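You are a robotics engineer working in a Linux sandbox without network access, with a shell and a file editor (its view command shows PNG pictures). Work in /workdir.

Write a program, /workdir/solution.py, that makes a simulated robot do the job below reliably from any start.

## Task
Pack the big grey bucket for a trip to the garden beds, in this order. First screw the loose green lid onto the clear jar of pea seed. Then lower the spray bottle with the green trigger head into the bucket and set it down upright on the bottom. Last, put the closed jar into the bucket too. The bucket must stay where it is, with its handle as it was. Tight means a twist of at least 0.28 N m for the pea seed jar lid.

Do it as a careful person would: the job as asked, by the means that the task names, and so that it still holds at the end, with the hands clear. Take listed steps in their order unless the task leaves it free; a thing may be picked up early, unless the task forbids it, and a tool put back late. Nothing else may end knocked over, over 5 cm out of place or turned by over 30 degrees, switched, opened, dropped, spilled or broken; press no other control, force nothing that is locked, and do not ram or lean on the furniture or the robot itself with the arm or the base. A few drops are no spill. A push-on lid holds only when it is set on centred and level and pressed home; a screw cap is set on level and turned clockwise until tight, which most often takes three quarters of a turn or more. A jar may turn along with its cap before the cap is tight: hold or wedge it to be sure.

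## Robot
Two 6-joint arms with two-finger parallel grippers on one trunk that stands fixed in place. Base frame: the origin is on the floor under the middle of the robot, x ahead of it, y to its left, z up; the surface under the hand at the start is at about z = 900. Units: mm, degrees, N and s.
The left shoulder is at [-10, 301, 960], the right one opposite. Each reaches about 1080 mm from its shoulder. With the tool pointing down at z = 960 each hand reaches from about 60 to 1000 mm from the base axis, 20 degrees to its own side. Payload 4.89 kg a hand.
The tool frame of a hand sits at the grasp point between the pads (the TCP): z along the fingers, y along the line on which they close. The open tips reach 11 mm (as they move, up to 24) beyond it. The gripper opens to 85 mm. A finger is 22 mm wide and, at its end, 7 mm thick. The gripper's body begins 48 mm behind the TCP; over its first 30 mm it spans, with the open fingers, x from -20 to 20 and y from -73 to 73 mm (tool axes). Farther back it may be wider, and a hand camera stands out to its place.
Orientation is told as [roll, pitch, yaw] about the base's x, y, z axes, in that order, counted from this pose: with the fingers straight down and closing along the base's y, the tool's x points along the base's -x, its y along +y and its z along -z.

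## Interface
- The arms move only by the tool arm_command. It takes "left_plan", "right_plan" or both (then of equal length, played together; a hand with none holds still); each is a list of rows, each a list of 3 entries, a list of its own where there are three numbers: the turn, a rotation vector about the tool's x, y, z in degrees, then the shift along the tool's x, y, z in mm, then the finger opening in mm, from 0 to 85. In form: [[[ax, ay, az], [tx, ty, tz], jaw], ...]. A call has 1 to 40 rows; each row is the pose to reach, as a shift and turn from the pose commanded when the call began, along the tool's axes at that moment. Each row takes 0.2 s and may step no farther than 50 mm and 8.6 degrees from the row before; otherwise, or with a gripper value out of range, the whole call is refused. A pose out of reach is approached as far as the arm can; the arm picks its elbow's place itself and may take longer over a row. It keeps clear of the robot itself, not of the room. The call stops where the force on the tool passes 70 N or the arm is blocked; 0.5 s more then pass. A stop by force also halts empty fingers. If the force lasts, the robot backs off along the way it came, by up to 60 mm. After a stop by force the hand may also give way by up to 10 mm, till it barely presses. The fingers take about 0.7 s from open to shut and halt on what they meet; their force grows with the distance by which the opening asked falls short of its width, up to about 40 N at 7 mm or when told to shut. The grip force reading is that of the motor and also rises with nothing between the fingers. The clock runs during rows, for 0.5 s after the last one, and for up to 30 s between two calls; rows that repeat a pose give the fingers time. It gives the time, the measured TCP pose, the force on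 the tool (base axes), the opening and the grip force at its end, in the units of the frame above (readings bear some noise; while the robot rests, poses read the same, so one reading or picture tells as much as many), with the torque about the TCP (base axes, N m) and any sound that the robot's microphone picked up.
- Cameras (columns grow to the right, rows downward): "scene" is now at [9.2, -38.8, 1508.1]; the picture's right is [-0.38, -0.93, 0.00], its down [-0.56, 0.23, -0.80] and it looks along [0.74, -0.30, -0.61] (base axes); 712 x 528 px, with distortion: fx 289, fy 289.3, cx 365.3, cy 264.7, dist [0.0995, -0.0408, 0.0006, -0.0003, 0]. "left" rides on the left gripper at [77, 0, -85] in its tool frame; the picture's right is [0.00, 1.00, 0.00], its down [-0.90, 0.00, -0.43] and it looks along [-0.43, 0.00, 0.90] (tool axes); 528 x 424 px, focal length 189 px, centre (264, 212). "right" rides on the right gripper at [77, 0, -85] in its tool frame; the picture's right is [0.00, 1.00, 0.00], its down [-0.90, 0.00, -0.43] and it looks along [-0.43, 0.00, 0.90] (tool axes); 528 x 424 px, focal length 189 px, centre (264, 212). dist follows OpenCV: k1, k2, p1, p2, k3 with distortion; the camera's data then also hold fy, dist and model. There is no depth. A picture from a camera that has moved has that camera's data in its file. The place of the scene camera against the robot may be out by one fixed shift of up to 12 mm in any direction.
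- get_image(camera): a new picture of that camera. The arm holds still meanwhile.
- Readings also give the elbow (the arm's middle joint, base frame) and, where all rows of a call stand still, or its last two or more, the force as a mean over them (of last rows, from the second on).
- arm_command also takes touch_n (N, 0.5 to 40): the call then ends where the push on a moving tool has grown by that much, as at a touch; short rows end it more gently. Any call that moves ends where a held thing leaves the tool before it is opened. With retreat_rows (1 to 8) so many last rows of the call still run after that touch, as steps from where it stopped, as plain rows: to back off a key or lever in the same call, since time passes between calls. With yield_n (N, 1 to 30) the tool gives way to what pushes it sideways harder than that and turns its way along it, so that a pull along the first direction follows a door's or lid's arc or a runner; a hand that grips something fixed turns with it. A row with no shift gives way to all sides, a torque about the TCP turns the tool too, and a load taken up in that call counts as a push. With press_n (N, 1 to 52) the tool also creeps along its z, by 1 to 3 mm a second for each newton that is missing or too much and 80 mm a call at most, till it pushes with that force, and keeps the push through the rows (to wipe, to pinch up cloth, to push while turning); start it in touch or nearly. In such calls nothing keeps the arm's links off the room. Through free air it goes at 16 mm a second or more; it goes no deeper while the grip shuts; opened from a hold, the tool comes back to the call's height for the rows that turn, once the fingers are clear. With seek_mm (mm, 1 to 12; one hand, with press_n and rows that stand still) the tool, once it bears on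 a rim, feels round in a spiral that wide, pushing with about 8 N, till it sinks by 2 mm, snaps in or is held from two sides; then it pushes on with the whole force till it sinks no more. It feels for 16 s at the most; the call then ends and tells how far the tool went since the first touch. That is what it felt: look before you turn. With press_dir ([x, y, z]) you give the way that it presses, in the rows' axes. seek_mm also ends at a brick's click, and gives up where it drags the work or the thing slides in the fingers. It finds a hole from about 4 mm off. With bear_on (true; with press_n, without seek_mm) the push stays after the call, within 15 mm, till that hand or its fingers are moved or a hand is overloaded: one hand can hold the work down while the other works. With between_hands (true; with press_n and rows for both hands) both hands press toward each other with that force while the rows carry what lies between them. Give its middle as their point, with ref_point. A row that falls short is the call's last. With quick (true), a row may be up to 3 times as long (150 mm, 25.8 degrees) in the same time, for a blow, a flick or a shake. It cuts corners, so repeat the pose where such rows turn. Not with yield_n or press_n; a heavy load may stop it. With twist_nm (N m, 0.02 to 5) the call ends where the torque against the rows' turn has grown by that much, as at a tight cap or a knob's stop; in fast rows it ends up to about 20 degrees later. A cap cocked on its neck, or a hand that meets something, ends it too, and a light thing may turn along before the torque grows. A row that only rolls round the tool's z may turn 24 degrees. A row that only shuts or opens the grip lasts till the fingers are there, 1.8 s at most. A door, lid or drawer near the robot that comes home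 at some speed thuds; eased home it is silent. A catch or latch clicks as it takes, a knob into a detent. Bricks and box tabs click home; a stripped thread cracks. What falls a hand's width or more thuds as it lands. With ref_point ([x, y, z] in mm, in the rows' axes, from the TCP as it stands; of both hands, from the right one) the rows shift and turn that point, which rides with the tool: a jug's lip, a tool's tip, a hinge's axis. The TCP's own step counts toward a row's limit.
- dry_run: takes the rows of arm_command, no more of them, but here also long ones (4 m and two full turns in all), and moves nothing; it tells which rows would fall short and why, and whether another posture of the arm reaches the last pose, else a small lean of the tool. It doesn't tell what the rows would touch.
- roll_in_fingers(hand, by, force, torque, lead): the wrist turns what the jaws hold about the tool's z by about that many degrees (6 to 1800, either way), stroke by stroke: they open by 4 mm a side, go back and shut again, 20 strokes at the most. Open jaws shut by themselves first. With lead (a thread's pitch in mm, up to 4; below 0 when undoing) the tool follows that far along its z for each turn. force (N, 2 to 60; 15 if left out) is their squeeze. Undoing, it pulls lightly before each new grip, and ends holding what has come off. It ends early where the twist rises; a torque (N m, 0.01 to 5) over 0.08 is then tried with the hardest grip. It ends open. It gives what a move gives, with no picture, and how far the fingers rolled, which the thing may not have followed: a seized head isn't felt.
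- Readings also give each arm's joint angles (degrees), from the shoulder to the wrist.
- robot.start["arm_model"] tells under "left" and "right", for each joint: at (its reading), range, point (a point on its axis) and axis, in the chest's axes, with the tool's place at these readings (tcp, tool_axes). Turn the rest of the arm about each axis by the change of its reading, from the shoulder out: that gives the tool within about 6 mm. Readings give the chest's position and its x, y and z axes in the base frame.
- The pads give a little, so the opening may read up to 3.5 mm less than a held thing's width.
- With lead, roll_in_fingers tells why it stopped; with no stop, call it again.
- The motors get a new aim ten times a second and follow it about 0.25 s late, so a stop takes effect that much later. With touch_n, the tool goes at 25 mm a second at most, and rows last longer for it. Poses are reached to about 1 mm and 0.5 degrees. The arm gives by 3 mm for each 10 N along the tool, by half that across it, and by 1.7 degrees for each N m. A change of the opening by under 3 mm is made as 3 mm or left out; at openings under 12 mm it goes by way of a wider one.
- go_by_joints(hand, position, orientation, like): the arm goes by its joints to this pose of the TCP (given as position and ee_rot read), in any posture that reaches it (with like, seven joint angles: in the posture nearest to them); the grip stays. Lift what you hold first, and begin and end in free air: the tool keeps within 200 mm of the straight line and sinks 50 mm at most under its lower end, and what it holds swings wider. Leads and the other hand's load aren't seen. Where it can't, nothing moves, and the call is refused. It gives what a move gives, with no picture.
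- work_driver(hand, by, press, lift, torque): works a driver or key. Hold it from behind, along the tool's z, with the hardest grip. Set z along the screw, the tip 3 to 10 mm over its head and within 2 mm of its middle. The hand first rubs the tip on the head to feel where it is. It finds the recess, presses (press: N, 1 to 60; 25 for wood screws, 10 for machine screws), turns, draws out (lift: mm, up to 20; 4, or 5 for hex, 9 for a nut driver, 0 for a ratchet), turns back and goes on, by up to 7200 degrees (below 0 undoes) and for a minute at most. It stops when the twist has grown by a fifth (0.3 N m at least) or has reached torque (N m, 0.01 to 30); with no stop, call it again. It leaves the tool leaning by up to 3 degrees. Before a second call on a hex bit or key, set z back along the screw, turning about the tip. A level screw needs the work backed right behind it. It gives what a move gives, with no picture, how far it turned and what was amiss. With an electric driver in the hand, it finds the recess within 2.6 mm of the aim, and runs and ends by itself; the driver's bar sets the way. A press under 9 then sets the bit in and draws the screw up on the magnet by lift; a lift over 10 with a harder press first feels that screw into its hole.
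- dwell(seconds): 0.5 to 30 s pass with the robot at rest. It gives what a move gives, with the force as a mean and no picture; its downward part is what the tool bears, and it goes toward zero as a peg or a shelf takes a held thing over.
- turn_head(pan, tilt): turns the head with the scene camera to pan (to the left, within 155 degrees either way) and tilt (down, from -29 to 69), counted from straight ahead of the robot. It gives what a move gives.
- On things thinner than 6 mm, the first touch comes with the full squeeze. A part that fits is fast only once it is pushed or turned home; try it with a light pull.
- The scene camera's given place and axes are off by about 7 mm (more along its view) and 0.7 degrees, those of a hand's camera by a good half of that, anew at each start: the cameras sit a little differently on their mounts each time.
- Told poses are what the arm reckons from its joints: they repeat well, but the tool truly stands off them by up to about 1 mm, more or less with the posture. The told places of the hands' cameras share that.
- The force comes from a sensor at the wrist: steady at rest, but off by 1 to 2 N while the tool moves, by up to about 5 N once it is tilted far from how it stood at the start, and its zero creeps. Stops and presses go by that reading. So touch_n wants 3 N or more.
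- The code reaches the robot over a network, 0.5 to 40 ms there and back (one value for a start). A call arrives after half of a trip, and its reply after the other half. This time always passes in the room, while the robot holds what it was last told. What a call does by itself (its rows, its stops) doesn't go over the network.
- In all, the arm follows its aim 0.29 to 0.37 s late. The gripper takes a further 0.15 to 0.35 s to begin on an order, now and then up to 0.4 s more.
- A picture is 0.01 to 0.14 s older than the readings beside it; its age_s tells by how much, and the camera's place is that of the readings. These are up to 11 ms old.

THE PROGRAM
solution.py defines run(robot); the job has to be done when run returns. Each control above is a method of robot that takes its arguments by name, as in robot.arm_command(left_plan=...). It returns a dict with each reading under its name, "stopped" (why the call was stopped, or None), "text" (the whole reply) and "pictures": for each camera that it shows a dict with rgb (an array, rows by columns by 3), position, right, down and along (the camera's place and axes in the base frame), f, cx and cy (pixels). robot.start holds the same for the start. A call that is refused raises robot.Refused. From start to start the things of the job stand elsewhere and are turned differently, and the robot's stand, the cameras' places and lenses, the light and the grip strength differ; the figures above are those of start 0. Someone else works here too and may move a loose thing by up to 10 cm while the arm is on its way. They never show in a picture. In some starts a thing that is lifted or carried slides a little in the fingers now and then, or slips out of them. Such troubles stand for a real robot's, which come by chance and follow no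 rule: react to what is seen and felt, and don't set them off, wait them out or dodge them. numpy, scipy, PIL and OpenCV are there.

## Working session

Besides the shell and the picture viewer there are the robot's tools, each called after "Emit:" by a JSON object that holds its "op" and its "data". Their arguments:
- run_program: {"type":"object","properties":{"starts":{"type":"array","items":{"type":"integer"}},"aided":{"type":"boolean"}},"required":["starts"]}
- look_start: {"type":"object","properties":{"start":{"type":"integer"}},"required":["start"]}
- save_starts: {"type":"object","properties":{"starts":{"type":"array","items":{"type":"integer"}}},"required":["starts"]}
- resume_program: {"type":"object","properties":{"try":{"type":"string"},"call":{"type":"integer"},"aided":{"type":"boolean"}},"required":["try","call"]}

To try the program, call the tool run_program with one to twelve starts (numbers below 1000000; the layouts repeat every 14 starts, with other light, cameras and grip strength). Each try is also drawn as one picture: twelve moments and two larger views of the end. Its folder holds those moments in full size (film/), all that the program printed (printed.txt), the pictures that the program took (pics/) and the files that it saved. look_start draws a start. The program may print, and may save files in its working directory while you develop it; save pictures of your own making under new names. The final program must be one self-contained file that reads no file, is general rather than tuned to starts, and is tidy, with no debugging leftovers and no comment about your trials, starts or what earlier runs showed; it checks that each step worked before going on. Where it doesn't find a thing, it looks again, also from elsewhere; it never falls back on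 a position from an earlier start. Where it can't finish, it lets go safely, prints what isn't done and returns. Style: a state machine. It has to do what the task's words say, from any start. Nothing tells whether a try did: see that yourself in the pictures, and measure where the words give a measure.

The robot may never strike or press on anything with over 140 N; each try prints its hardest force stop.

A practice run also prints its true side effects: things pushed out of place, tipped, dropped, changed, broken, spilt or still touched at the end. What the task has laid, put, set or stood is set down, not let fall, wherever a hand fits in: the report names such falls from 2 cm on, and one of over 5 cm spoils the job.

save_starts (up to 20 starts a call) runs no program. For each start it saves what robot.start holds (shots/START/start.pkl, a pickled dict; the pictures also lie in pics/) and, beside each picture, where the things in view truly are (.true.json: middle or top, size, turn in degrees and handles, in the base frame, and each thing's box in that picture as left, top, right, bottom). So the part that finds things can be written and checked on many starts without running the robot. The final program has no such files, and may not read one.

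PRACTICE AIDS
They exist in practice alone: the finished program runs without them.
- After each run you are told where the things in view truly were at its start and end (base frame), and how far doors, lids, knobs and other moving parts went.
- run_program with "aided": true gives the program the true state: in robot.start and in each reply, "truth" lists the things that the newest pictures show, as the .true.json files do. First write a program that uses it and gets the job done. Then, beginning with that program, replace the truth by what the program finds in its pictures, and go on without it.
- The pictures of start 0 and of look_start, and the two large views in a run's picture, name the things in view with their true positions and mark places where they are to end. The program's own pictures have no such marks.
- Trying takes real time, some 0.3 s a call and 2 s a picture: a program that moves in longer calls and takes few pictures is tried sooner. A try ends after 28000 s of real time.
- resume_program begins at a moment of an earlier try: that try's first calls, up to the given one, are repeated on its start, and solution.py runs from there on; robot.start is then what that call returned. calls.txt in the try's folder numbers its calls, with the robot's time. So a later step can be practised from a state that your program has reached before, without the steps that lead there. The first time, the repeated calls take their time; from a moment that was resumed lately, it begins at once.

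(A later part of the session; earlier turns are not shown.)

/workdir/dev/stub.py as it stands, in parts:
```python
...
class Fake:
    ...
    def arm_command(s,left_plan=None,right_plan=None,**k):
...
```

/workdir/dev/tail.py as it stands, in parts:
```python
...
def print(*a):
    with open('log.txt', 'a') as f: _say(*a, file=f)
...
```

```bash
cd /workdir; cat > dev/troubles.sh <<'E'
#!/bin/bash
cd /workdir; for r in runs/$1_start*; do echo "--- $r"; grep -v '^ \|^==' $r/log.txt | cut -c1-170 | uniq -c | head -${2:-8}; done
E
chmod +x dev/troubles.sh; dev/troubles.sh 017; cut -c1-200 runs/017_start60/log.txt | sed -n 18,90p
```

```text
--- runs/017_start14
      1 Done: the lid is tight, and the bottle and the jar stand in the bucket.
--- runs/017_start15
      1 Done: the lid is tight, and the bottle and the jar stand in the bucket.
--- runs/017_start23
      1 pack_bottle: the right arm has no clear way to go
      1 Done: the lid is tight, and the bottle and the jar stand in the bucket.
--- runs/017_start25
      1 Done: the lid is tight, and the bottle and the jar stand in the bucket.
--- runs/017_start60
      1 screw_lid: the lid slipped out of the fingers
     10 recover: row 2 steps farther than a row can; nothing moved
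      1 give_up: row 2 steps farther than a row can; nothing moved
      1 Not done: screwing the lid on, packing the bottle, packing the jar, the last check
--- runs/017_start61
      1 pack_bottle: the right arm was stopped: stopped in row 5 (right hand): the held thing left the tool; the commanded pose is now the measured one
      1 Done: the lid is tight, and the bottle and the jar stand in the bucket.
--- runs/017_start62
      1 Done: the lid is tight, and the bottle and the jar stand in the bucket.
--- runs/017_start63
      1 Done: the lid is tight, and the bottle and the jar stand in the bucket.
--- runs/017_start64
      1 Done: the lid is tight, and the bottle and the jar stand in the bucket.
--- runs/017_start65
      1 Done: the lid is tight, and the bottle and the jar stand in the bucket.
--- runs/017_start66
      1 seat_lid: the left arm was stopped: stopped in row 22 (left hand): the held thing left the tool; the commanded pose is now the measured one
      1 Done: the lid is tight, and the bottle and the jar stand in the bucket.
--- runs/017_start67
      1 screw_lid: the left arm was stopped: stopped in row 8 (left hand): the force on the tool changed by as much as was asked; the commanded pose now lies on the row's line, a
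      1 recover: the left arm was stopped: stopped in row 6 (right hand): the held thing left the tool; the commanded pose is now the measured one
      1 recover: the left arm was stopped on its way back: stopped in row 4 (right hand): the held thing left the tool; the commanded pose is now the measured one
      7 survey: not found: jar, lid
      1 survey: not found: lid
      1 Not done: screwing the lid on, packing the bottle, packing the jar, the last check
   [11] lid [599.5 231.    0. ] sup 0.93 err [-0.5  1.   0. ]
   [12] lid [599.2 231.1   0. ] sup 0.88 err [-0.8  1.1  0. ]
   grip 57.70 [0.3 0.7 0.9] [-0.1  0.1  0. ]
   [13] in hand lid gap 57.7 F 21.8 [ 0.   0.  -0.1] believed [598.6 231.3 925.   -0.3   0.1   0. ] seen [599.3 232.3 924.8  -0.3   0.4  -0. ] sup 0.90 true [600. 231. 925. -90.   0.]
== hold_jar #40 t=85.6
   hold 30 35.00
   [14] jar [399.4 -33.5   0. ] sup 0.98 err [-0.6 -0.5  0. ]
== seat_lid #46 t=99.7
   [15] in hand lid gap 57.7 F 21.7 [ 0.   0.1 -0.4] believed [ 599.5  232.  1004.8   -0.3    0.4   -0. ] seen [ 599.2  232.4 1004.9   -0.3    0.8   -0. ] sup 0.88 true [ 600.  231. 1005.  -90.    0.]
   [16] in hand lid gap 57.7 F 21.7 [0.4 0.7 0. ] believed [ 398.6  -32.7 1049.4   -0.1   -0.   125. ] seen [ 398.5  -31.3 1049.6    0.3    0.2  125. ] sup 0.83 true [ 399.  -32. 1050.   35.    1.]
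   [16] jar [399.2 -31.8   0. ] sup 0.63 err [-0.8  1.2  0. ]
   [17] in hand lid gap 57.7 F 21.0 [0.2 0.2 0.6] believed [ 398.9  -31.4 1017.     0.3    0.2  124.9] seen [ 399.3  -31.5 1017.2    0.2    0.1  124.9] sup 0.81 true [ 400.  -32. 1017.   35.    1.]
   #53 arm_command ['stopped in row 11 (left hand): the force on the tool changed by as much as was asked; the commanded ']
   seat stopped in row 11 (left hand): the force on the tool changed [399.3 -32.2 994.5  -0.4  -0.3 125.4] [-0.6 -0.1  0.6]
== screw_lid #53 t=111.7
   twist 90.20 -0.04 993.54 0 0.15
   twist 180.10 -0.06 992.54 0 0.25
   twist 269.30 -0.49 991.34 0 -0.34
   twist 328.50 -0.85 989.13 0 -0.59
   #58 arm_command ["left hand out of reach, approached as far as the arm can: row 1 (row 1: the arm can't take that pose"]
   twist 417.80 -0.36 989.70 0 -0.18
   twist 507.23 -0.44 1002.43 0 -0.39
screw_lid: the lid slipped out of the fingers
== recover #64 t=161.8
recover: row 2 steps farther than a row can; nothing moved
== recover #65 t=163.7
recover: row 2 steps farther than a row can; nothing moved
== recover #66 t=166.2
recover: row 2 steps farther than a row can; nothing moved
== recover #66 t=166.2
recover: row 2 steps farther than a row can; nothing moved
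== recover #66 t=166.2
recover: row 2 steps farther than a row can; nothing moved
== recover #66 t=166.2
recover: row 2 steps farther than a row can; nothing moved
== recover #66 t=166.2
recover: row 2 steps farther than a row can; nothing moved
== recover #66 t=166.2
recover: row 2 steps farther than a row can; nothing moved
== recover #66 t=166.2
recover: row 2 steps farther than a row can; nothing moved
== recover #66 t=166.2
recover: row 2 steps farther than a row can; nothing moved
== give_up #66 t=166.2
give_up: row 2 steps farther than a row can; nothing moved
Not done: screwing the lid on, packing the bottle, packing the jar, the last check
```

```bash
cd /workdir && cut -c1-200 runs/017_start67/log.txt | sed -n 16,70p
```

```text
   [10] jar [435.3 -76.6   0. ] sup 1.00 err [ 1.3 -3.6  0. ]
== take_lid #32 t=74.3
   [11] lid [550.4 229.6   0. ] sup 0.94 err [ 0.4 -0.4  0. ]
   [12] lid [550.5 229.7   0. ] sup 0.80 err [ 0.5 -0.3  0. ]
   grip 57.70 [0.7 0.4 0.4] [-0.1  0.1  0. ]
   [13] in hand lid gap 57.7 F 19.8 [-0.2  0.9 -0.9] believed [550.8 229.5 925.1   0.   -0.1   0. ] seen [550.7 229.  925.4   0.    0.2  -0. ] sup 0.81 true [550. 229. 925. -90.   0.]
== hold_jar #44 t=97.0
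   hold 20 32.63
   [14] jar [433.9 -75.1   0. ] sup 0.94 err [-0.1 -2.1  0. ]
== seat_lid #50 t=111.2
   [15] in hand lid gap 57.7 F 19.6 [ 0.1  0.1 -0.9] believed [ 550.2  228.9 1005.4    0.     0.2   -0. ] seen [ 550.8  228.8 1005.3    0.     0.5   -0. ] sup 0.83 true [ 550.  229. 1005.  -90.    0.]
   [16] in hand lid gap 57.7 F 19.5 [ 0.1  1.1 -0.1] believed [ 434.2  -74.5 1049.1    0.3   -0.3  124.4] seen [ 434.   -77.4 1050.6   -0.4   -0.8  124.4] sup 0.86 true [ 434.  -76. 1050.   40.    1.]
   [16] jar [435.4 -75.1   0. ] sup 0.64 err [ 0.4 -1.1  0. ]
   [17] in hand lid gap 57.7 F 19.5 [ 0.6  0.4 -0.2] believed [ 435.2  -75.5 1016.3   -0.3    0.2  124.4] seen [ 435.6  -75.3 1015.8    2.5    2.1  124.4] sup 0.71 true [ 435.  -75. 1015.   40.    1.]
   #59 arm_command ['stopped in row 13 (left hand): the force on the tool changed by as much as was asked; the commanded ']
   seat stopped in row 13 (left hand): the force on the tool changed [435.3 -75.1 994.3  -0.1  -0.1 124.4] [0.5 0.4 0.5]
== screw_lid #59 t=127.1
   twist 89.72 -0.06 993.44 0 0.22
   twist 179.52 -0.06 992.63 0 0.22
   twist 269.02 -0.50 991.74 0 -0.20
   twist 357.82 -0.57 983.70 0 -0.38
   twist 448.02 -0.59 977.00 0 -0.38
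   twist 538.32 -0.51 976.10 0 -0.22
   twist 627.22 -0.53 975.90 0 -0.28
   twist 717.12 -0.56 976.70 0 -0.40
   twist 807.32 -0.53 976.00 0 -0.31
   twist 896.22 -0.59 975.90 0 -0.37
   twist 986.23 -0.57 976.30 0 -0.37
   #85 arm_command ['stopped in row 8 (left hand): the force on the tool changed by as much as was asked; the commanded p']
screw_lid: the left arm was stopped: stopped in row 8 (left hand): the force on the tool changed by as much as was asked; the commanded pose now lies on the row's line, as far along as the tool got
== recover #85 t=241.7
   #88 arm_command ['stopped in row 6 (right hand): the held thing left the tool; the commanded pose is now the measured ']
recover: the left arm was stopped: stopped in row 6 (right hand): the held thing left the tool; the commanded pose is now the measured one
== recover #88 t=247.1
   #89 arm_command ['stopped in row 4 (right hand): the held thing left the tool; the commanded pose is now the measured ']
recover: the left arm was stopped on its way back: stopped in row 4 (right hand): the held thing left the tool; the commanded pose is now the measured one
== recover #89 t=248.4
   [18] in hand lid gap 57.7 F 19.7 [0.4 2.7 3. ] believed [550.9 229.5 961.2  -0.2   0.5  -0.1] seen [539.8 230.2 966.8  -0.2   2.2  -0.1] sup 0.19 true [550. 229. 942. 150.  61.]
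   [19] in hand lid gap 57.7 F 18.9 [1.4 1.2 0.7] believed [549.4 229.6 928.6  -0.3   0.2  -0.1] seen [550.8 230.6 910.2  -0.1  63.2  -0.3] sup 0.37 true [549. 229. 907. 106.  84.]
   #96 arm_command ['stopped in row 8 (left hand): the force on the tool changed by as much as was asked; the commanded p']
   touch stopped in row 8 (left hand): the force on the tool changed  [549.8 229.5 918.3  -0.3  -0.1  -0.1] 0.70 [ 0.7  0.8 -0.9]
== survey #107 t=288.9
   [20] bottle [ 775.2 -439.4   82.1] sup 0.96 err [6.1 0.4 3.1]
   [20] jar NOT FOUND true [500. 231. 890. -92.  90.]
   [20] lid NOT FOUND true [549. 229. 897.  88.  90.]
   [21] jar NOT FOUND true [500. 231. 890. -92.  90.]
   [21] lid NOT FOUND true [549. 229. 897.  88.  90.]
   [22] jar NOT FOUND true [500. 231. 890. -92.  90.]
   [22] lid NOT FOUND true [549. 229. 897.  88.  90.]
   [23] jar NOT FOUND true [500. 231. 890. -92.  90.]
   [23] lid NOT FOUND true [549. 229. 897.  88.  90.]
   [24] jar NOT FOUND true [500. 231. 890. -92.  90.]
   [24] lid NOT FOUND true [549. 229. 897.  88.  90.]
   [25] jar NOT FOUND true [500. 231. 890. -92.  90.]
   [25] lid NOT FOUND true [549. 229. 897.  88.  90.]
```

```bash
cd /workdir && grep -B12 -A14 "left the tool; the commanded pose is now the measured one" runs/017_start61/log.txt | cut -c1-210; echo ======; grep -B5 -A10 "left the tool; the commanded pose is now the measured one" runs/017_start66/log.txt | cut -c1-210; echo =====; grep -B14 -A24 "no clear way" runs/017_start23/log.txt | cut -c1-210
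```

```text
   twist 268.60 0.55 991.02 1 0.54
== leave_jar #69 t=148.4
== measure #80 t=176.4
   [18] bucket [774.7  -0.1   0. ] sup 0.71 err [ 0.7 -2.1  0. ]
   [19] bottle [ 512.4 -347.5   68.2] sup 0.95 err [-1.1 -0.1 -0.8]
== pack_bottle #84 t=183.3
   [20] bottle [ 512.6 -347.5   68.6] sup 0.95 err [-0.8 -0.2 -0.4]
   plan 13.64 [ 731.6  -50.9 1191.1    0.    -0.1   41.8] [   0.     0.   205.     0.   -35.1 -180. ]
   [21] bottle [ 512.8 -347.1   68.4] sup 0.99 err [-0.6  0.2 -0.6]
   grip 23.50 [-0.6 -1.1  0.7] [ 0.  -0.1  0. ]
   [22] in hand bottle gap 24.1 F 33.5 [-1.3  0.  -3.6] believed [ 513.6 -346.4  924.8    0.2   -0.1   68.2] seen [ 512.8 -346.9  908.7    0.2   -0.1   68.2] sup 0.94 true [ 512.3 -347.3  907.    68.     1. ]
   #94 arm_command ['stopped in row 5 (right hand): the held thing left the tool; the commanded pose is now the measured ']
pack_bottle: the right arm was stopped: stopped in row 5 (right hand): the held thing left the tool; the commanded pose is now the measured one
== recover #94 t=206.8
== survey #101 t=224.2
   [23] bottle [ 504.2 -346.    68.5] sup 0.99 err [-10.7  -5.9   2.5]
   [23] jar [541.3 115.9   0. ] sup 0.93 err [-14.7 -11.1   0. ]
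== measure #103 t=225.2
   [24] bucket [774.4  -0.1   0. ] sup 0.72 err [ 0.4 -2.1  0. ]
   [25] bottle [ 514.7 -341.    65.9] sup 0.98 err [-0.2 -0.9 -0.1]
== pack_bottle #107 t=232.7
   [26] bottle [ 514.8 -340.6   65.9] sup 0.95 err [-0.1 -0.5 -0.1]
   plan 13.78 [ 711.1  -25.7 1191.2    0.1   -0.2   58.1] [   0.     0.   205.     0.   -36.8 -180. ]
   [27] bottle [ 515.2 -340.6   65.9] sup 0.99 err [ 0.2 -0.5 -0.1]
   grip 24.10 [-1.   0.9  1.4] [-0.1 -0.1  0. ]
   [28] in hand bottle gap 24.1 F 33.5 [-1.3 -0.1 -4.1] believed [ 515.  -340.9  924.4   -0.     0.1   65.8] seen [ 514.9 -339.8  925.8   -0.     0.1   65.8] sup 0.85 true [ 514.9 -340.1  925.    66.     0. ]
   [29] in hand bottle gap 24.1 F 33.5 [-0.6  0.  -4.3] believed [ 444.9 -351.9 1268.9   -0.     0.1   65.8] seen [ 444.7 -351.9 1269.2   -0.     0.1   65.8] sup 0.88 true [ 444.9 -353.1 1268.    66.     0. ]
======
   hold 30 35.00
   [14] jar [452.2 -10.7   0. ] sup 0.68 err [0.2 0.3 0. ]
== seat_lid #49 t=103.7
   [15] in hand lid gap 57.6 F 40.5 [-0.3  0.  -0.3] believed [ 548.8  281.9 1004.3   -0.1   -0.8   -0.1] seen [ 548.8  281.9 1004.5   -0.1   -0.4   -0.1] sup 0.86 true [ 550.  281. 1005.  -90.    0.]
   #52 arm_command ['heard: thud', 'stopped in row 22 (left hand): the held thing left the tool; the commanded pose is now the measured ']
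seat_lid: the left arm was stopped: stopped in row 22 (left hand): the held thing left the tool; the commanded pose is now the measured one
== recover #52 t=110.6
== survey #63 t=138.5
   [16] bottle [ 503.2 -354.6   36.5] sup 1.00 err [-2.5 -5.   2.5]
   [16] jar [443.1 -15.9   0. ] sup 1.00 err [-8.9 -4.9  0. ]
   [16] lid [413.  126.3   0. ] sup 1.00 err [-9.  -6.7  0. ]
== measure #65 t=139.5
   [17] bucket [738.6  53.3   0. ] sup 0.75 err [-0.4 -2.7  0. ]
   [18] bottle [ 505.1 -349.5   34.2] sup 0.87 err [-0.6  0.1  0.2]
== take_lid #70 t=149.7
   [19] lid [421.6 134.8   0. ] sup 0.95 err [-0.4  1.8  0. ]
=====
   #65 arm_command ['stopped in row 3 (left hand): the torque grew by the amount asked; the commanded pose is now the mea']
   twist 273.90 0.36 992.10 0 0.15
   #66 arm_command ['stopped in row 3 (left hand): the torque grew by the amount asked; the commanded pose is now the mea']
   twist 276.00 0.52 992.10 1 0.27
== leave_jar #68 t=158.3
== measure #79 t=184.6
   [18] bucket [772.4 -90.9   0. ] sup 0.77 err [-1.6 -2.9  0. ]
   [19] bottle [ 860.4 -524.7  -58.4] sup 0.92 err [-0.3  0.8 -0.4]
== pack_bottle #83 t=191.6
   [20] bottle [ 860.6 -525.5  -58. ] sup 0.92 err [-0.1  0.  -0. ]
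   plan 13.83 [ 709.3 -143.5 1191.2    0.2   -0.3  -32.6] [   0.     0.   205.     0.   -36.9 -180. ]
   [21] bottle [ 861.1 -525.5  -58.1] sup 1.00 err [ 0.4 -0.  -0.1]
   grip 23.90 [0.5 0.  3.3] [ 0.2  0.2 -0.1]
   [22] in hand bottle gap 23.9 F 23.7 [ 1.  -0.1  2.3] believed [ 861.6 -526.   925.5   -0.1    0.   -58.2] seen [ 861.7 -526.3  901.6   -0.1    0.   -58.2] sup 0.76 true [ 860.7 -524.5  900.   -58.     0. ]
pack_bottle: the right arm has no clear way to go
== recover #92 t=214.0
   [23] in hand bottle gap 23.9 F 23.6 [ 0.9 -0.2 -1.5] believed [ 861.  -526.3  958.9   -0.2    0.1  -58.2] seen [ 861.1 -526.4  958.7   -0.2    0.1  -58.2] sup 0.78 true [ 860.7 -524.5  957.   -58.     0. ]
   [24] in hand bottle gap 23.9 F 23.5 [ 0.8 -0.5 -1.4] believed [ 861.8 -524.8  930.4    0.3   -0.1  -57.6] seen [ 861.9 -524.3  930.2    0.3   -0.1  -57.6] sup 0.84 true [ 860.6 -523.6  928.   -57.     0. ]
   #98 arm_command ['stopped in row 19 (right hand): the force on the tool changed by as much as was asked; the commanded']
   touch stopped in row 19 (right hand): the force on the tool change [ 860.6 -525.7  901.    -0.1    0.   -58.2] -1.40 [ 1.3 -0.2  0.7]
== survey #103 t=237.4
   [25] bottle [ 877.9 -519.   -58.7] sup 0.97 err [18.2  5.5 -0.7]
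   [25] jar [ 538.8 -113.9    0. ] sup 0.87 err [16.8  5.1  0. ]
== measure #105 t=238.4
   [26] bucket [773.8 -91.    0. ] sup 0.76 err [-0.2 -3.   0. ]
   [27] bottle [ 860.  -524.7  -58.3] sup 0.82 err [ 0.3 -0.2 -0.3]
== pack_bottle #109 t=246.0
   [28] bottle [ 859.7 -524.7  -57.8] sup 0.96 err [-0.  -0.2  0.2]
   plan 13.82 [ 702.  -139.2 1191.1    0.1   -0.1  -34.9] [   0.     0.   205.     0.   -38.7 -180. ]
   [29] bottle [ 860.3 -524.9  -58.1] sup 0.98 err [ 0.6 -0.4 -0.1]
   grip 23.90 [1.4 0.3 3.8] [ 0.1  0.2 -0.1]
   [30] in hand bottle gap 23.9 F 23.5 [ 0.6  0.3 -2.7] believed [ 861.8 -525.8  924.6   -0.2   -0.2  -57.8] seen [ 862.2 -526.7  924.7   -0.2   -0.2  -57.8] sup 0.81 true [ 860.7 -524.5  924.   -58.     0. ]
   [31] in hand bottle gap 23.9 F 23.6 [ 1.  -0.2 -1.5] believed [ 741.5 -512.  1200.4   -0.2   -0.2  -57.9] seen [ 741.5 -512.  1200.6   -0.2   -0.2  -57.9] sup 0.79 true [ 740.7 -509.5 1200.   -58.     0. ]
   [32] in hand bottle gap 23.9 F 23.4 [ 0.1 -0.9 -1.3] believed [ 605.3 -179.8 1201.     0.4   -0.   -35.2] seen [ 605.7 -180.4 1200.     0.4   -0.   -35.2] sup 0.82 true [ 603.8 -179.3 1200.   -35.     1. ]
   [33] in hand bottle gap 23.9 F 23.9 [ 0.3 -0.5 -1.3] believed [ 702.9 -139.5 1190.4   -0.2   -0.4  -34.6] seen [ 702.8 -139.5 1190.6   -0.2   -0.4  -34.6] sup 0.73 true [ 699.8 -137.3 1191.   -35.     0. ]
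   [34] in hand bottle gap 23.9 F 23.6 [ 0.2 -0.5 -0.9] believed [ 770.4 -136.2  934.1   -0.1    0.1  -35.1] seen [ 771.9 -137.3  938.2   -0.1    0.1  -35.1] sup 0.79 true [ 768.8 -134.3  934.   -35.     0. ]
   #129 arm_command ['stopped in row 19 (right hand): the force on the tool changed by as much as was asked; the commanded']
   touch stopped in row 19 (right hand): the force on the tool change [ 771.3 -135.3  908.3   -0.1    0.1  -34.7] -0.90 [ 0.2 -0.6  1.4]
   [35] bottle [ 766.8 -130.7  -34.5] sup 0.93 err [-0.   0.5  0.5]
```

```bash
cd /workdir && sed -n 50,60p runs/017_start60/calls.txt | cut -c1-250; ls runs/017_start60; grep -n "" runs/017_start61/calls.txt | sed -n 92,104p | cut -c1-200
```

```text
50 107.9 s arm_command
51 107.9 s get_image
52 109.0 s arm_command
53 111.7 s arm_command
54 115.9 s arm_command
55 120.1 s arm_command
56 124.7 s arm_command
57 128.1 s arm_command
58 130.7 s arm_command
59 136.9 s arm_command
60 143.1 s arm_command
calls.txt
film
film.png
log.txt
pics
printed.txt
shots.pkl
solution.py
92:92 205.3 s arm_command
93:93 205.3 s get_image
94:94 206.8 s arm_command
95:95 208.0 s arm_command
96:96 210.1 s arm_command
97:97 212.1 s arm_command
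98:98 214.6 s arm_command
99:99 216.4 s arm_command
100:100 222.7 s arm_command
101:101 224.2 s arm_command
102:102 225.2 s turn_head
103:103 225.2 s get_image
104:104 229.4 s arm_command
```

```bash
cd /workdir && grep -h "== screw_lid\|in hand lid" runs/017_start6[2345]/log.txt | cut -c1-60 | grep -B1 "== screw"; cat > solution.py <<'E'
import numpy as np
def run(robot):
    out=open('log.txt','w')
    def turn(steps,**k):
        return robot.arm_command(left_plan=[[[0,0,float(a)],[0,0,0],0.0] for a in steps],**k)
    def say(r):
        print(r['time_s'],r['left_ee_rot'][2],r['left_position'][2],r['left_wrist_torque'][2],r['right_wrist_torque'][2],r['right_ee_rot'],r['stopped'] and r['stopped'][:40],[l for l in r['text'].split('\n') if 'heard' in l],file=out)
    say(robot.start)
    for n in (18,18,13):
        say(turn(5*np.arange(1,n+1),press_n=6.0,twist_nm=0.15))
    for i in range(16):
        r=turn([1.0,2.0,2.0]); say(r)
        if r['left_wrist_torque'][2]-robot.start['left_wrist_torque'][2]>0.7: break
    for i in range(12):
        r=turn([-1.0,-2.0,-2.0]); say(r)
E
```

```text
   [17] in hand lid gap 56.9 F 25.9 [0.3 0.2 0.3] believed [
== screw_lid #57 t=115.5
--
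   [17] in hand lid gap 57.6 F 41.7 [-0.1  0.1 -0.2] believe
== screw_lid #59 t=128.1
--
   [17] in hand lid gap 57.7 F 28.9 [0.1 0.1 0. ] believed [
== screw_lid #53 t=115.4
--
   [17] in hand lid gap 57.5 F 29.7 [0.9 0.4 0.2] believed [
== screw_lid #60 t=130.8
```

Emit:
{"op": "resume_program", "data": {"try": "017_start60", "call": 53, "aided": true}}

```text
start 60: the program ran to its end; ended at 158 s after 31 calls; force stops 0; side effects: pea jar is still touched; pea jar/cap is still touched; picture: runs/018_start60/film.png
truly, at the start (base frame, mm): pea seed jar middle [400.0, -33.0, 951.0], turned -38.0 degrees; plant mister middle [760.0, -568.0, 1012.0], turned -74.0 degrees; bucket middle [779.0, -114.0, 1032.0], turned 166.0 degrees
truly, at the end (base frame, mm): pea seed jar middle [400.0, -33.0, 951.0], turned -43.0 degrees; plant mister middle [760.0, -568.0, 1012.0], turned -74.0 degrees; bucket middle [779.0, -114.0, 1032.0], turned 166.0 degrees; pea seed jar lid middle [400.0, -33.0, 999.0], turned 141.0 degrees; bucket handle middle [812.0, 14.0, 1138.0], turned to 93.0 degrees (shut 93.0, open -93.0)
truly, parts that move: plant mister trigger turns from 0 (shut) to 20 (open) degrees: -0 at the start, -0 to -0 on the way, -0 at the end; bucket handle turns from 93 (shut) to -93 (open) degrees: 93 at the start, 93 to 93 on the way, 93 at the end
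```

```bash
cd /workdir && cat runs/018_start60/log.txt
```

```text
111.7 125.4 1017.7 0.01 0.28 [5.3, 86.8, -144.5] stopped in row 11 (left hand): the force []
116.3 35.2 1016.8 0.05 0.17 [1.8, 86.7, -148.1] None []
120.5 -54.6 1015.6 0.07 0.14 [1.9, 86.9, -148.0] None []
123.7 -119.6 1014.9 0.11 0.09 [5.0, 87.0, -145.1] None []
124.9 -121.6 1014.8 0.17 0.03 [3.6, 86.9, -146.5] None []
126.1 -123.4 1014.8 0.2 0.04 [4.6, 86.9, -145.5] None []
127.3 -125.2 1014.8 0.22 -0.02 [4.8, 86.8, -145.4] None []
128.5 -127.4 1014.7 0.27 -0.06 [4.9, 86.8, -145.4] None []
129.8 -129.1 1014.7 0.31 -0.09 [4.6, 86.8, -145.7] None []
131.0 -131.1 1014.7 0.32 -0.16 [4.6, 86.8, -145.8] None []
132.2 -133.0 1014.7 0.38 -0.15 [4.6, 86.8, -145.9] None []
133.4 -135.3 1014.6 0.44 -0.22 [4.5, 86.8, -146.0] None []
134.6 -137.0 1014.6 0.47 -0.27 [4.4, 86.8, -146.2] None []
135.8 -139.0 1014.6 0.49 -0.31 [4.4, 86.8, -146.2] None []
137.0 -140.8 1014.6 0.52 -0.32 [4.5, 86.8, -146.2] None []
138.2 -142.6 1014.6 0.53 -0.3 [4.2, 86.8, -146.5] None []
139.4 -144.8 1014.5 0.51 -0.34 [4.4, 86.9, -146.3] None []
140.6 -146.6 1014.6 0.63 -0.41 [4.2, 86.9, -146.7] None []
141.8 -149.0 1014.7 0.41 -0.25 [0.3, 86.8, -150.1] None []
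143.0 -151.0 1014.7 0.49 -0.25 [3.1, 86.9, -147.5] None []
144.2 -149.9 1014.7 -0.06 0.22 [4.5, 86.9, -145.2] None []
145.4 -148.9 1014.7 -0.52 0.66 [4.1, 86.9, -144.8] None []
146.7 -146.7 1014.6 -0.53 0.68 [4.8, 86.8, -144.1] None []
147.9 -144.9 1014.6 -0.51 0.7 [2.2, 86.9, -146.6] None []
149.1 -142.8 1014.6 -0.52 0.68 [1.6, 86.9, -147.3] None []
150.3 -140.9 1014.6 -0.47 0.62 [2.1, 86.9, -146.8] None []
151.5 -138.7 1014.7 -0.42 0.57 [3.7, 86.8, -145.3] None []
152.7 -136.5 1014.7 -0.41 0.56 [3.0, 86.9, -146.0] None []
153.9 -134.3 1014.7 -0.35 0.57 [2.3, 86.8, -146.8] None []
155.1 -132.4 1014.7 -0.3 0.53 [2.6, 86.9, -146.6] None []
156.3 -130.3 1014.7 -0.23 0.41 [2.2, 86.8, -147.2] None []
157.5 -128.5 1014.7 -0.21 0.37 [1.9, 86.8, -147.5] None []
```

Emit:
{"op": "resume_program", "data": {"try": "017_start63", "call": 59, "aided": true}}

```text
start 63: the program ran to its end; ended at 177 s after 31 calls; force stops 0; side effects: pea jar is still touched; pea jar/cap is still touched; picture: runs/019_start63/film.png
truly, at the start (base frame, mm): pea seed jar middle [540.0, -66.0, 951.0], turned 50.0 degrees; plant mister middle [737.0, -463.0, 1012.0], turned -23.0 degrees; bucket middle [782.0, -72.0, 1032.0], turned -94.0 degrees; bucket handle middle [650.0, -63.0, 1138.0], turned to 93.0 degrees (shut 93.0, open -93.0)
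truly, at the end (base frame, mm): pea seed jar middle [540.0, -65.0, 952.0], turned 50.0 degrees; plant mister middle [737.0, -463.0, 1012.0], turned -23.0 degrees; bucket middle [782.0, -72.0, 1032.0], turned -94.0 degrees; pea seed jar lid middle [540.0, -65.0, 999.0], turned 147.0 degrees; bucket handle middle [650.0, -63.0, 1138.0], turned to 93.0 degrees (shut 93.0, open -93.0); ball of twine middle [900.0, 156.0, 935.0], turned -90.0 degrees; plant mister trigger middle [708.0, -451.0, 1078.0], turned to -0.0 degrees (shut 0.0, open 20.0)
truly, parts that move: bucket handle turns from 93 (shut) to -93 (open) degrees: 93 at the start, 93 to 93 on the way, 93 at the end; plant mister trigger turns from 0 (shut) to 20 (open) degrees: -0 at the start, -0 to -0 on the way, -0 at the end
```

```bash
cd /workdir && cat runs/019_start63/log.txt
```

```text
128.1 130.9 1018.7 0.0 -0.15 [0.4, 87.0, -149.8] stopped in row 10 (left hand): the force []
133.2 40.8 1017.1 0.06 -0.12 [-5.0, 86.8, -155.4] None []
137.5 -49.3 1016.0 0.06 -0.08 [-0.8, 87.1, -151.1] None []
140.8 -114.1 1015.5 0.03 -0.15 [-2.0, 86.8, -152.3] None []
142.1 -116.3 1015.5 0.06 -0.15 [-4.5, 86.8, -154.8] None []
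143.3 -118.2 1015.4 0.07 -0.15 [-3.2, 86.9, -153.5] None []
144.6 -120.1 1015.4 0.08 -0.12 [-3.5, 86.8, -153.9] None []
145.9 -122.3 1015.4 0.07 -0.18 [-4.6, 86.8, -154.9] None []
147.2 -124.2 1015.4 0.06 -0.23 [-5.0, 86.7, -155.3] None []
148.5 -126.3 1015.4 0.08 -0.21 [-2.7, 86.8, -153.1] None []
149.8 -128.2 1015.4 0.12 -0.34 [-5.6, 86.8, -156.0] None []
151.1 -130.3 1015.4 0.16 -0.34 [-5.5, 86.7, -155.9] None []
152.3 -132.1 1015.3 0.19 -0.32 [-4.7, 86.9, -155.3] None []
153.6 -134.0 1015.3 0.21 -0.43 [-3.9, 86.9, -154.5] None []
154.9 -135.7 1015.3 0.27 -0.56 [-6.6, 86.7, -157.3] None []
156.2 -137.8 1015.3 0.31 -0.59 [-5.7, 86.9, -156.4] None []
157.5 -139.7 1015.3 0.34 -0.59 [-6.9, 86.8, -157.7] None []
158.7 -141.5 1015.2 0.37 -0.64 [-5.9, 86.9, -156.7] None []
160.0 -143.6 1015.2 0.41 -0.63 [-6.9, 86.8, -157.8] None []
161.3 -145.6 1015.2 0.45 -0.61 [-7.2, 86.8, -158.2] None []
162.6 -144.7 1015.1 -0.01 -0.18 [-3.3, 87.0, -153.5] None []
163.9 -143.3 1015.1 -0.43 0.15 [-3.0, 87.0, -152.5] None []
165.2 -141.2 1015.2 -0.39 0.15 [-5.2, 86.9, -154.7] None []
166.4 -139.2 1015.2 -0.36 0.09 [-5.2, 86.9, -154.9] None []
167.7 -137.2 1015.2 -0.31 0.04 [-4.3, 86.9, -154.0] None []
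169.0 -135.0 1015.3 -0.28 0.02 [-4.9, 86.9, -154.7] None []
170.3 -132.9 1015.3 -0.21 -0.04 [-4.7, 86.9, -154.5] None []
171.6 -130.9 1015.3 -0.18 -0.03 [-4.5, 86.9, -154.4] None []
172.8 -128.7 1015.3 -0.13 -0.11 [-4.5, 86.9, -154.5] None []
174.1 -126.9 1015.3 -0.11 -0.17 [-3.0, 87.0, -153.0] None []
175.4 -124.6 1015.4 -0.03 -0.18 [-4.6, 87.0, -154.8] None []
176.7 -122.6 1015.3 -0.04 -0.18 [-2.6, 87.1, -152.8] None []
```

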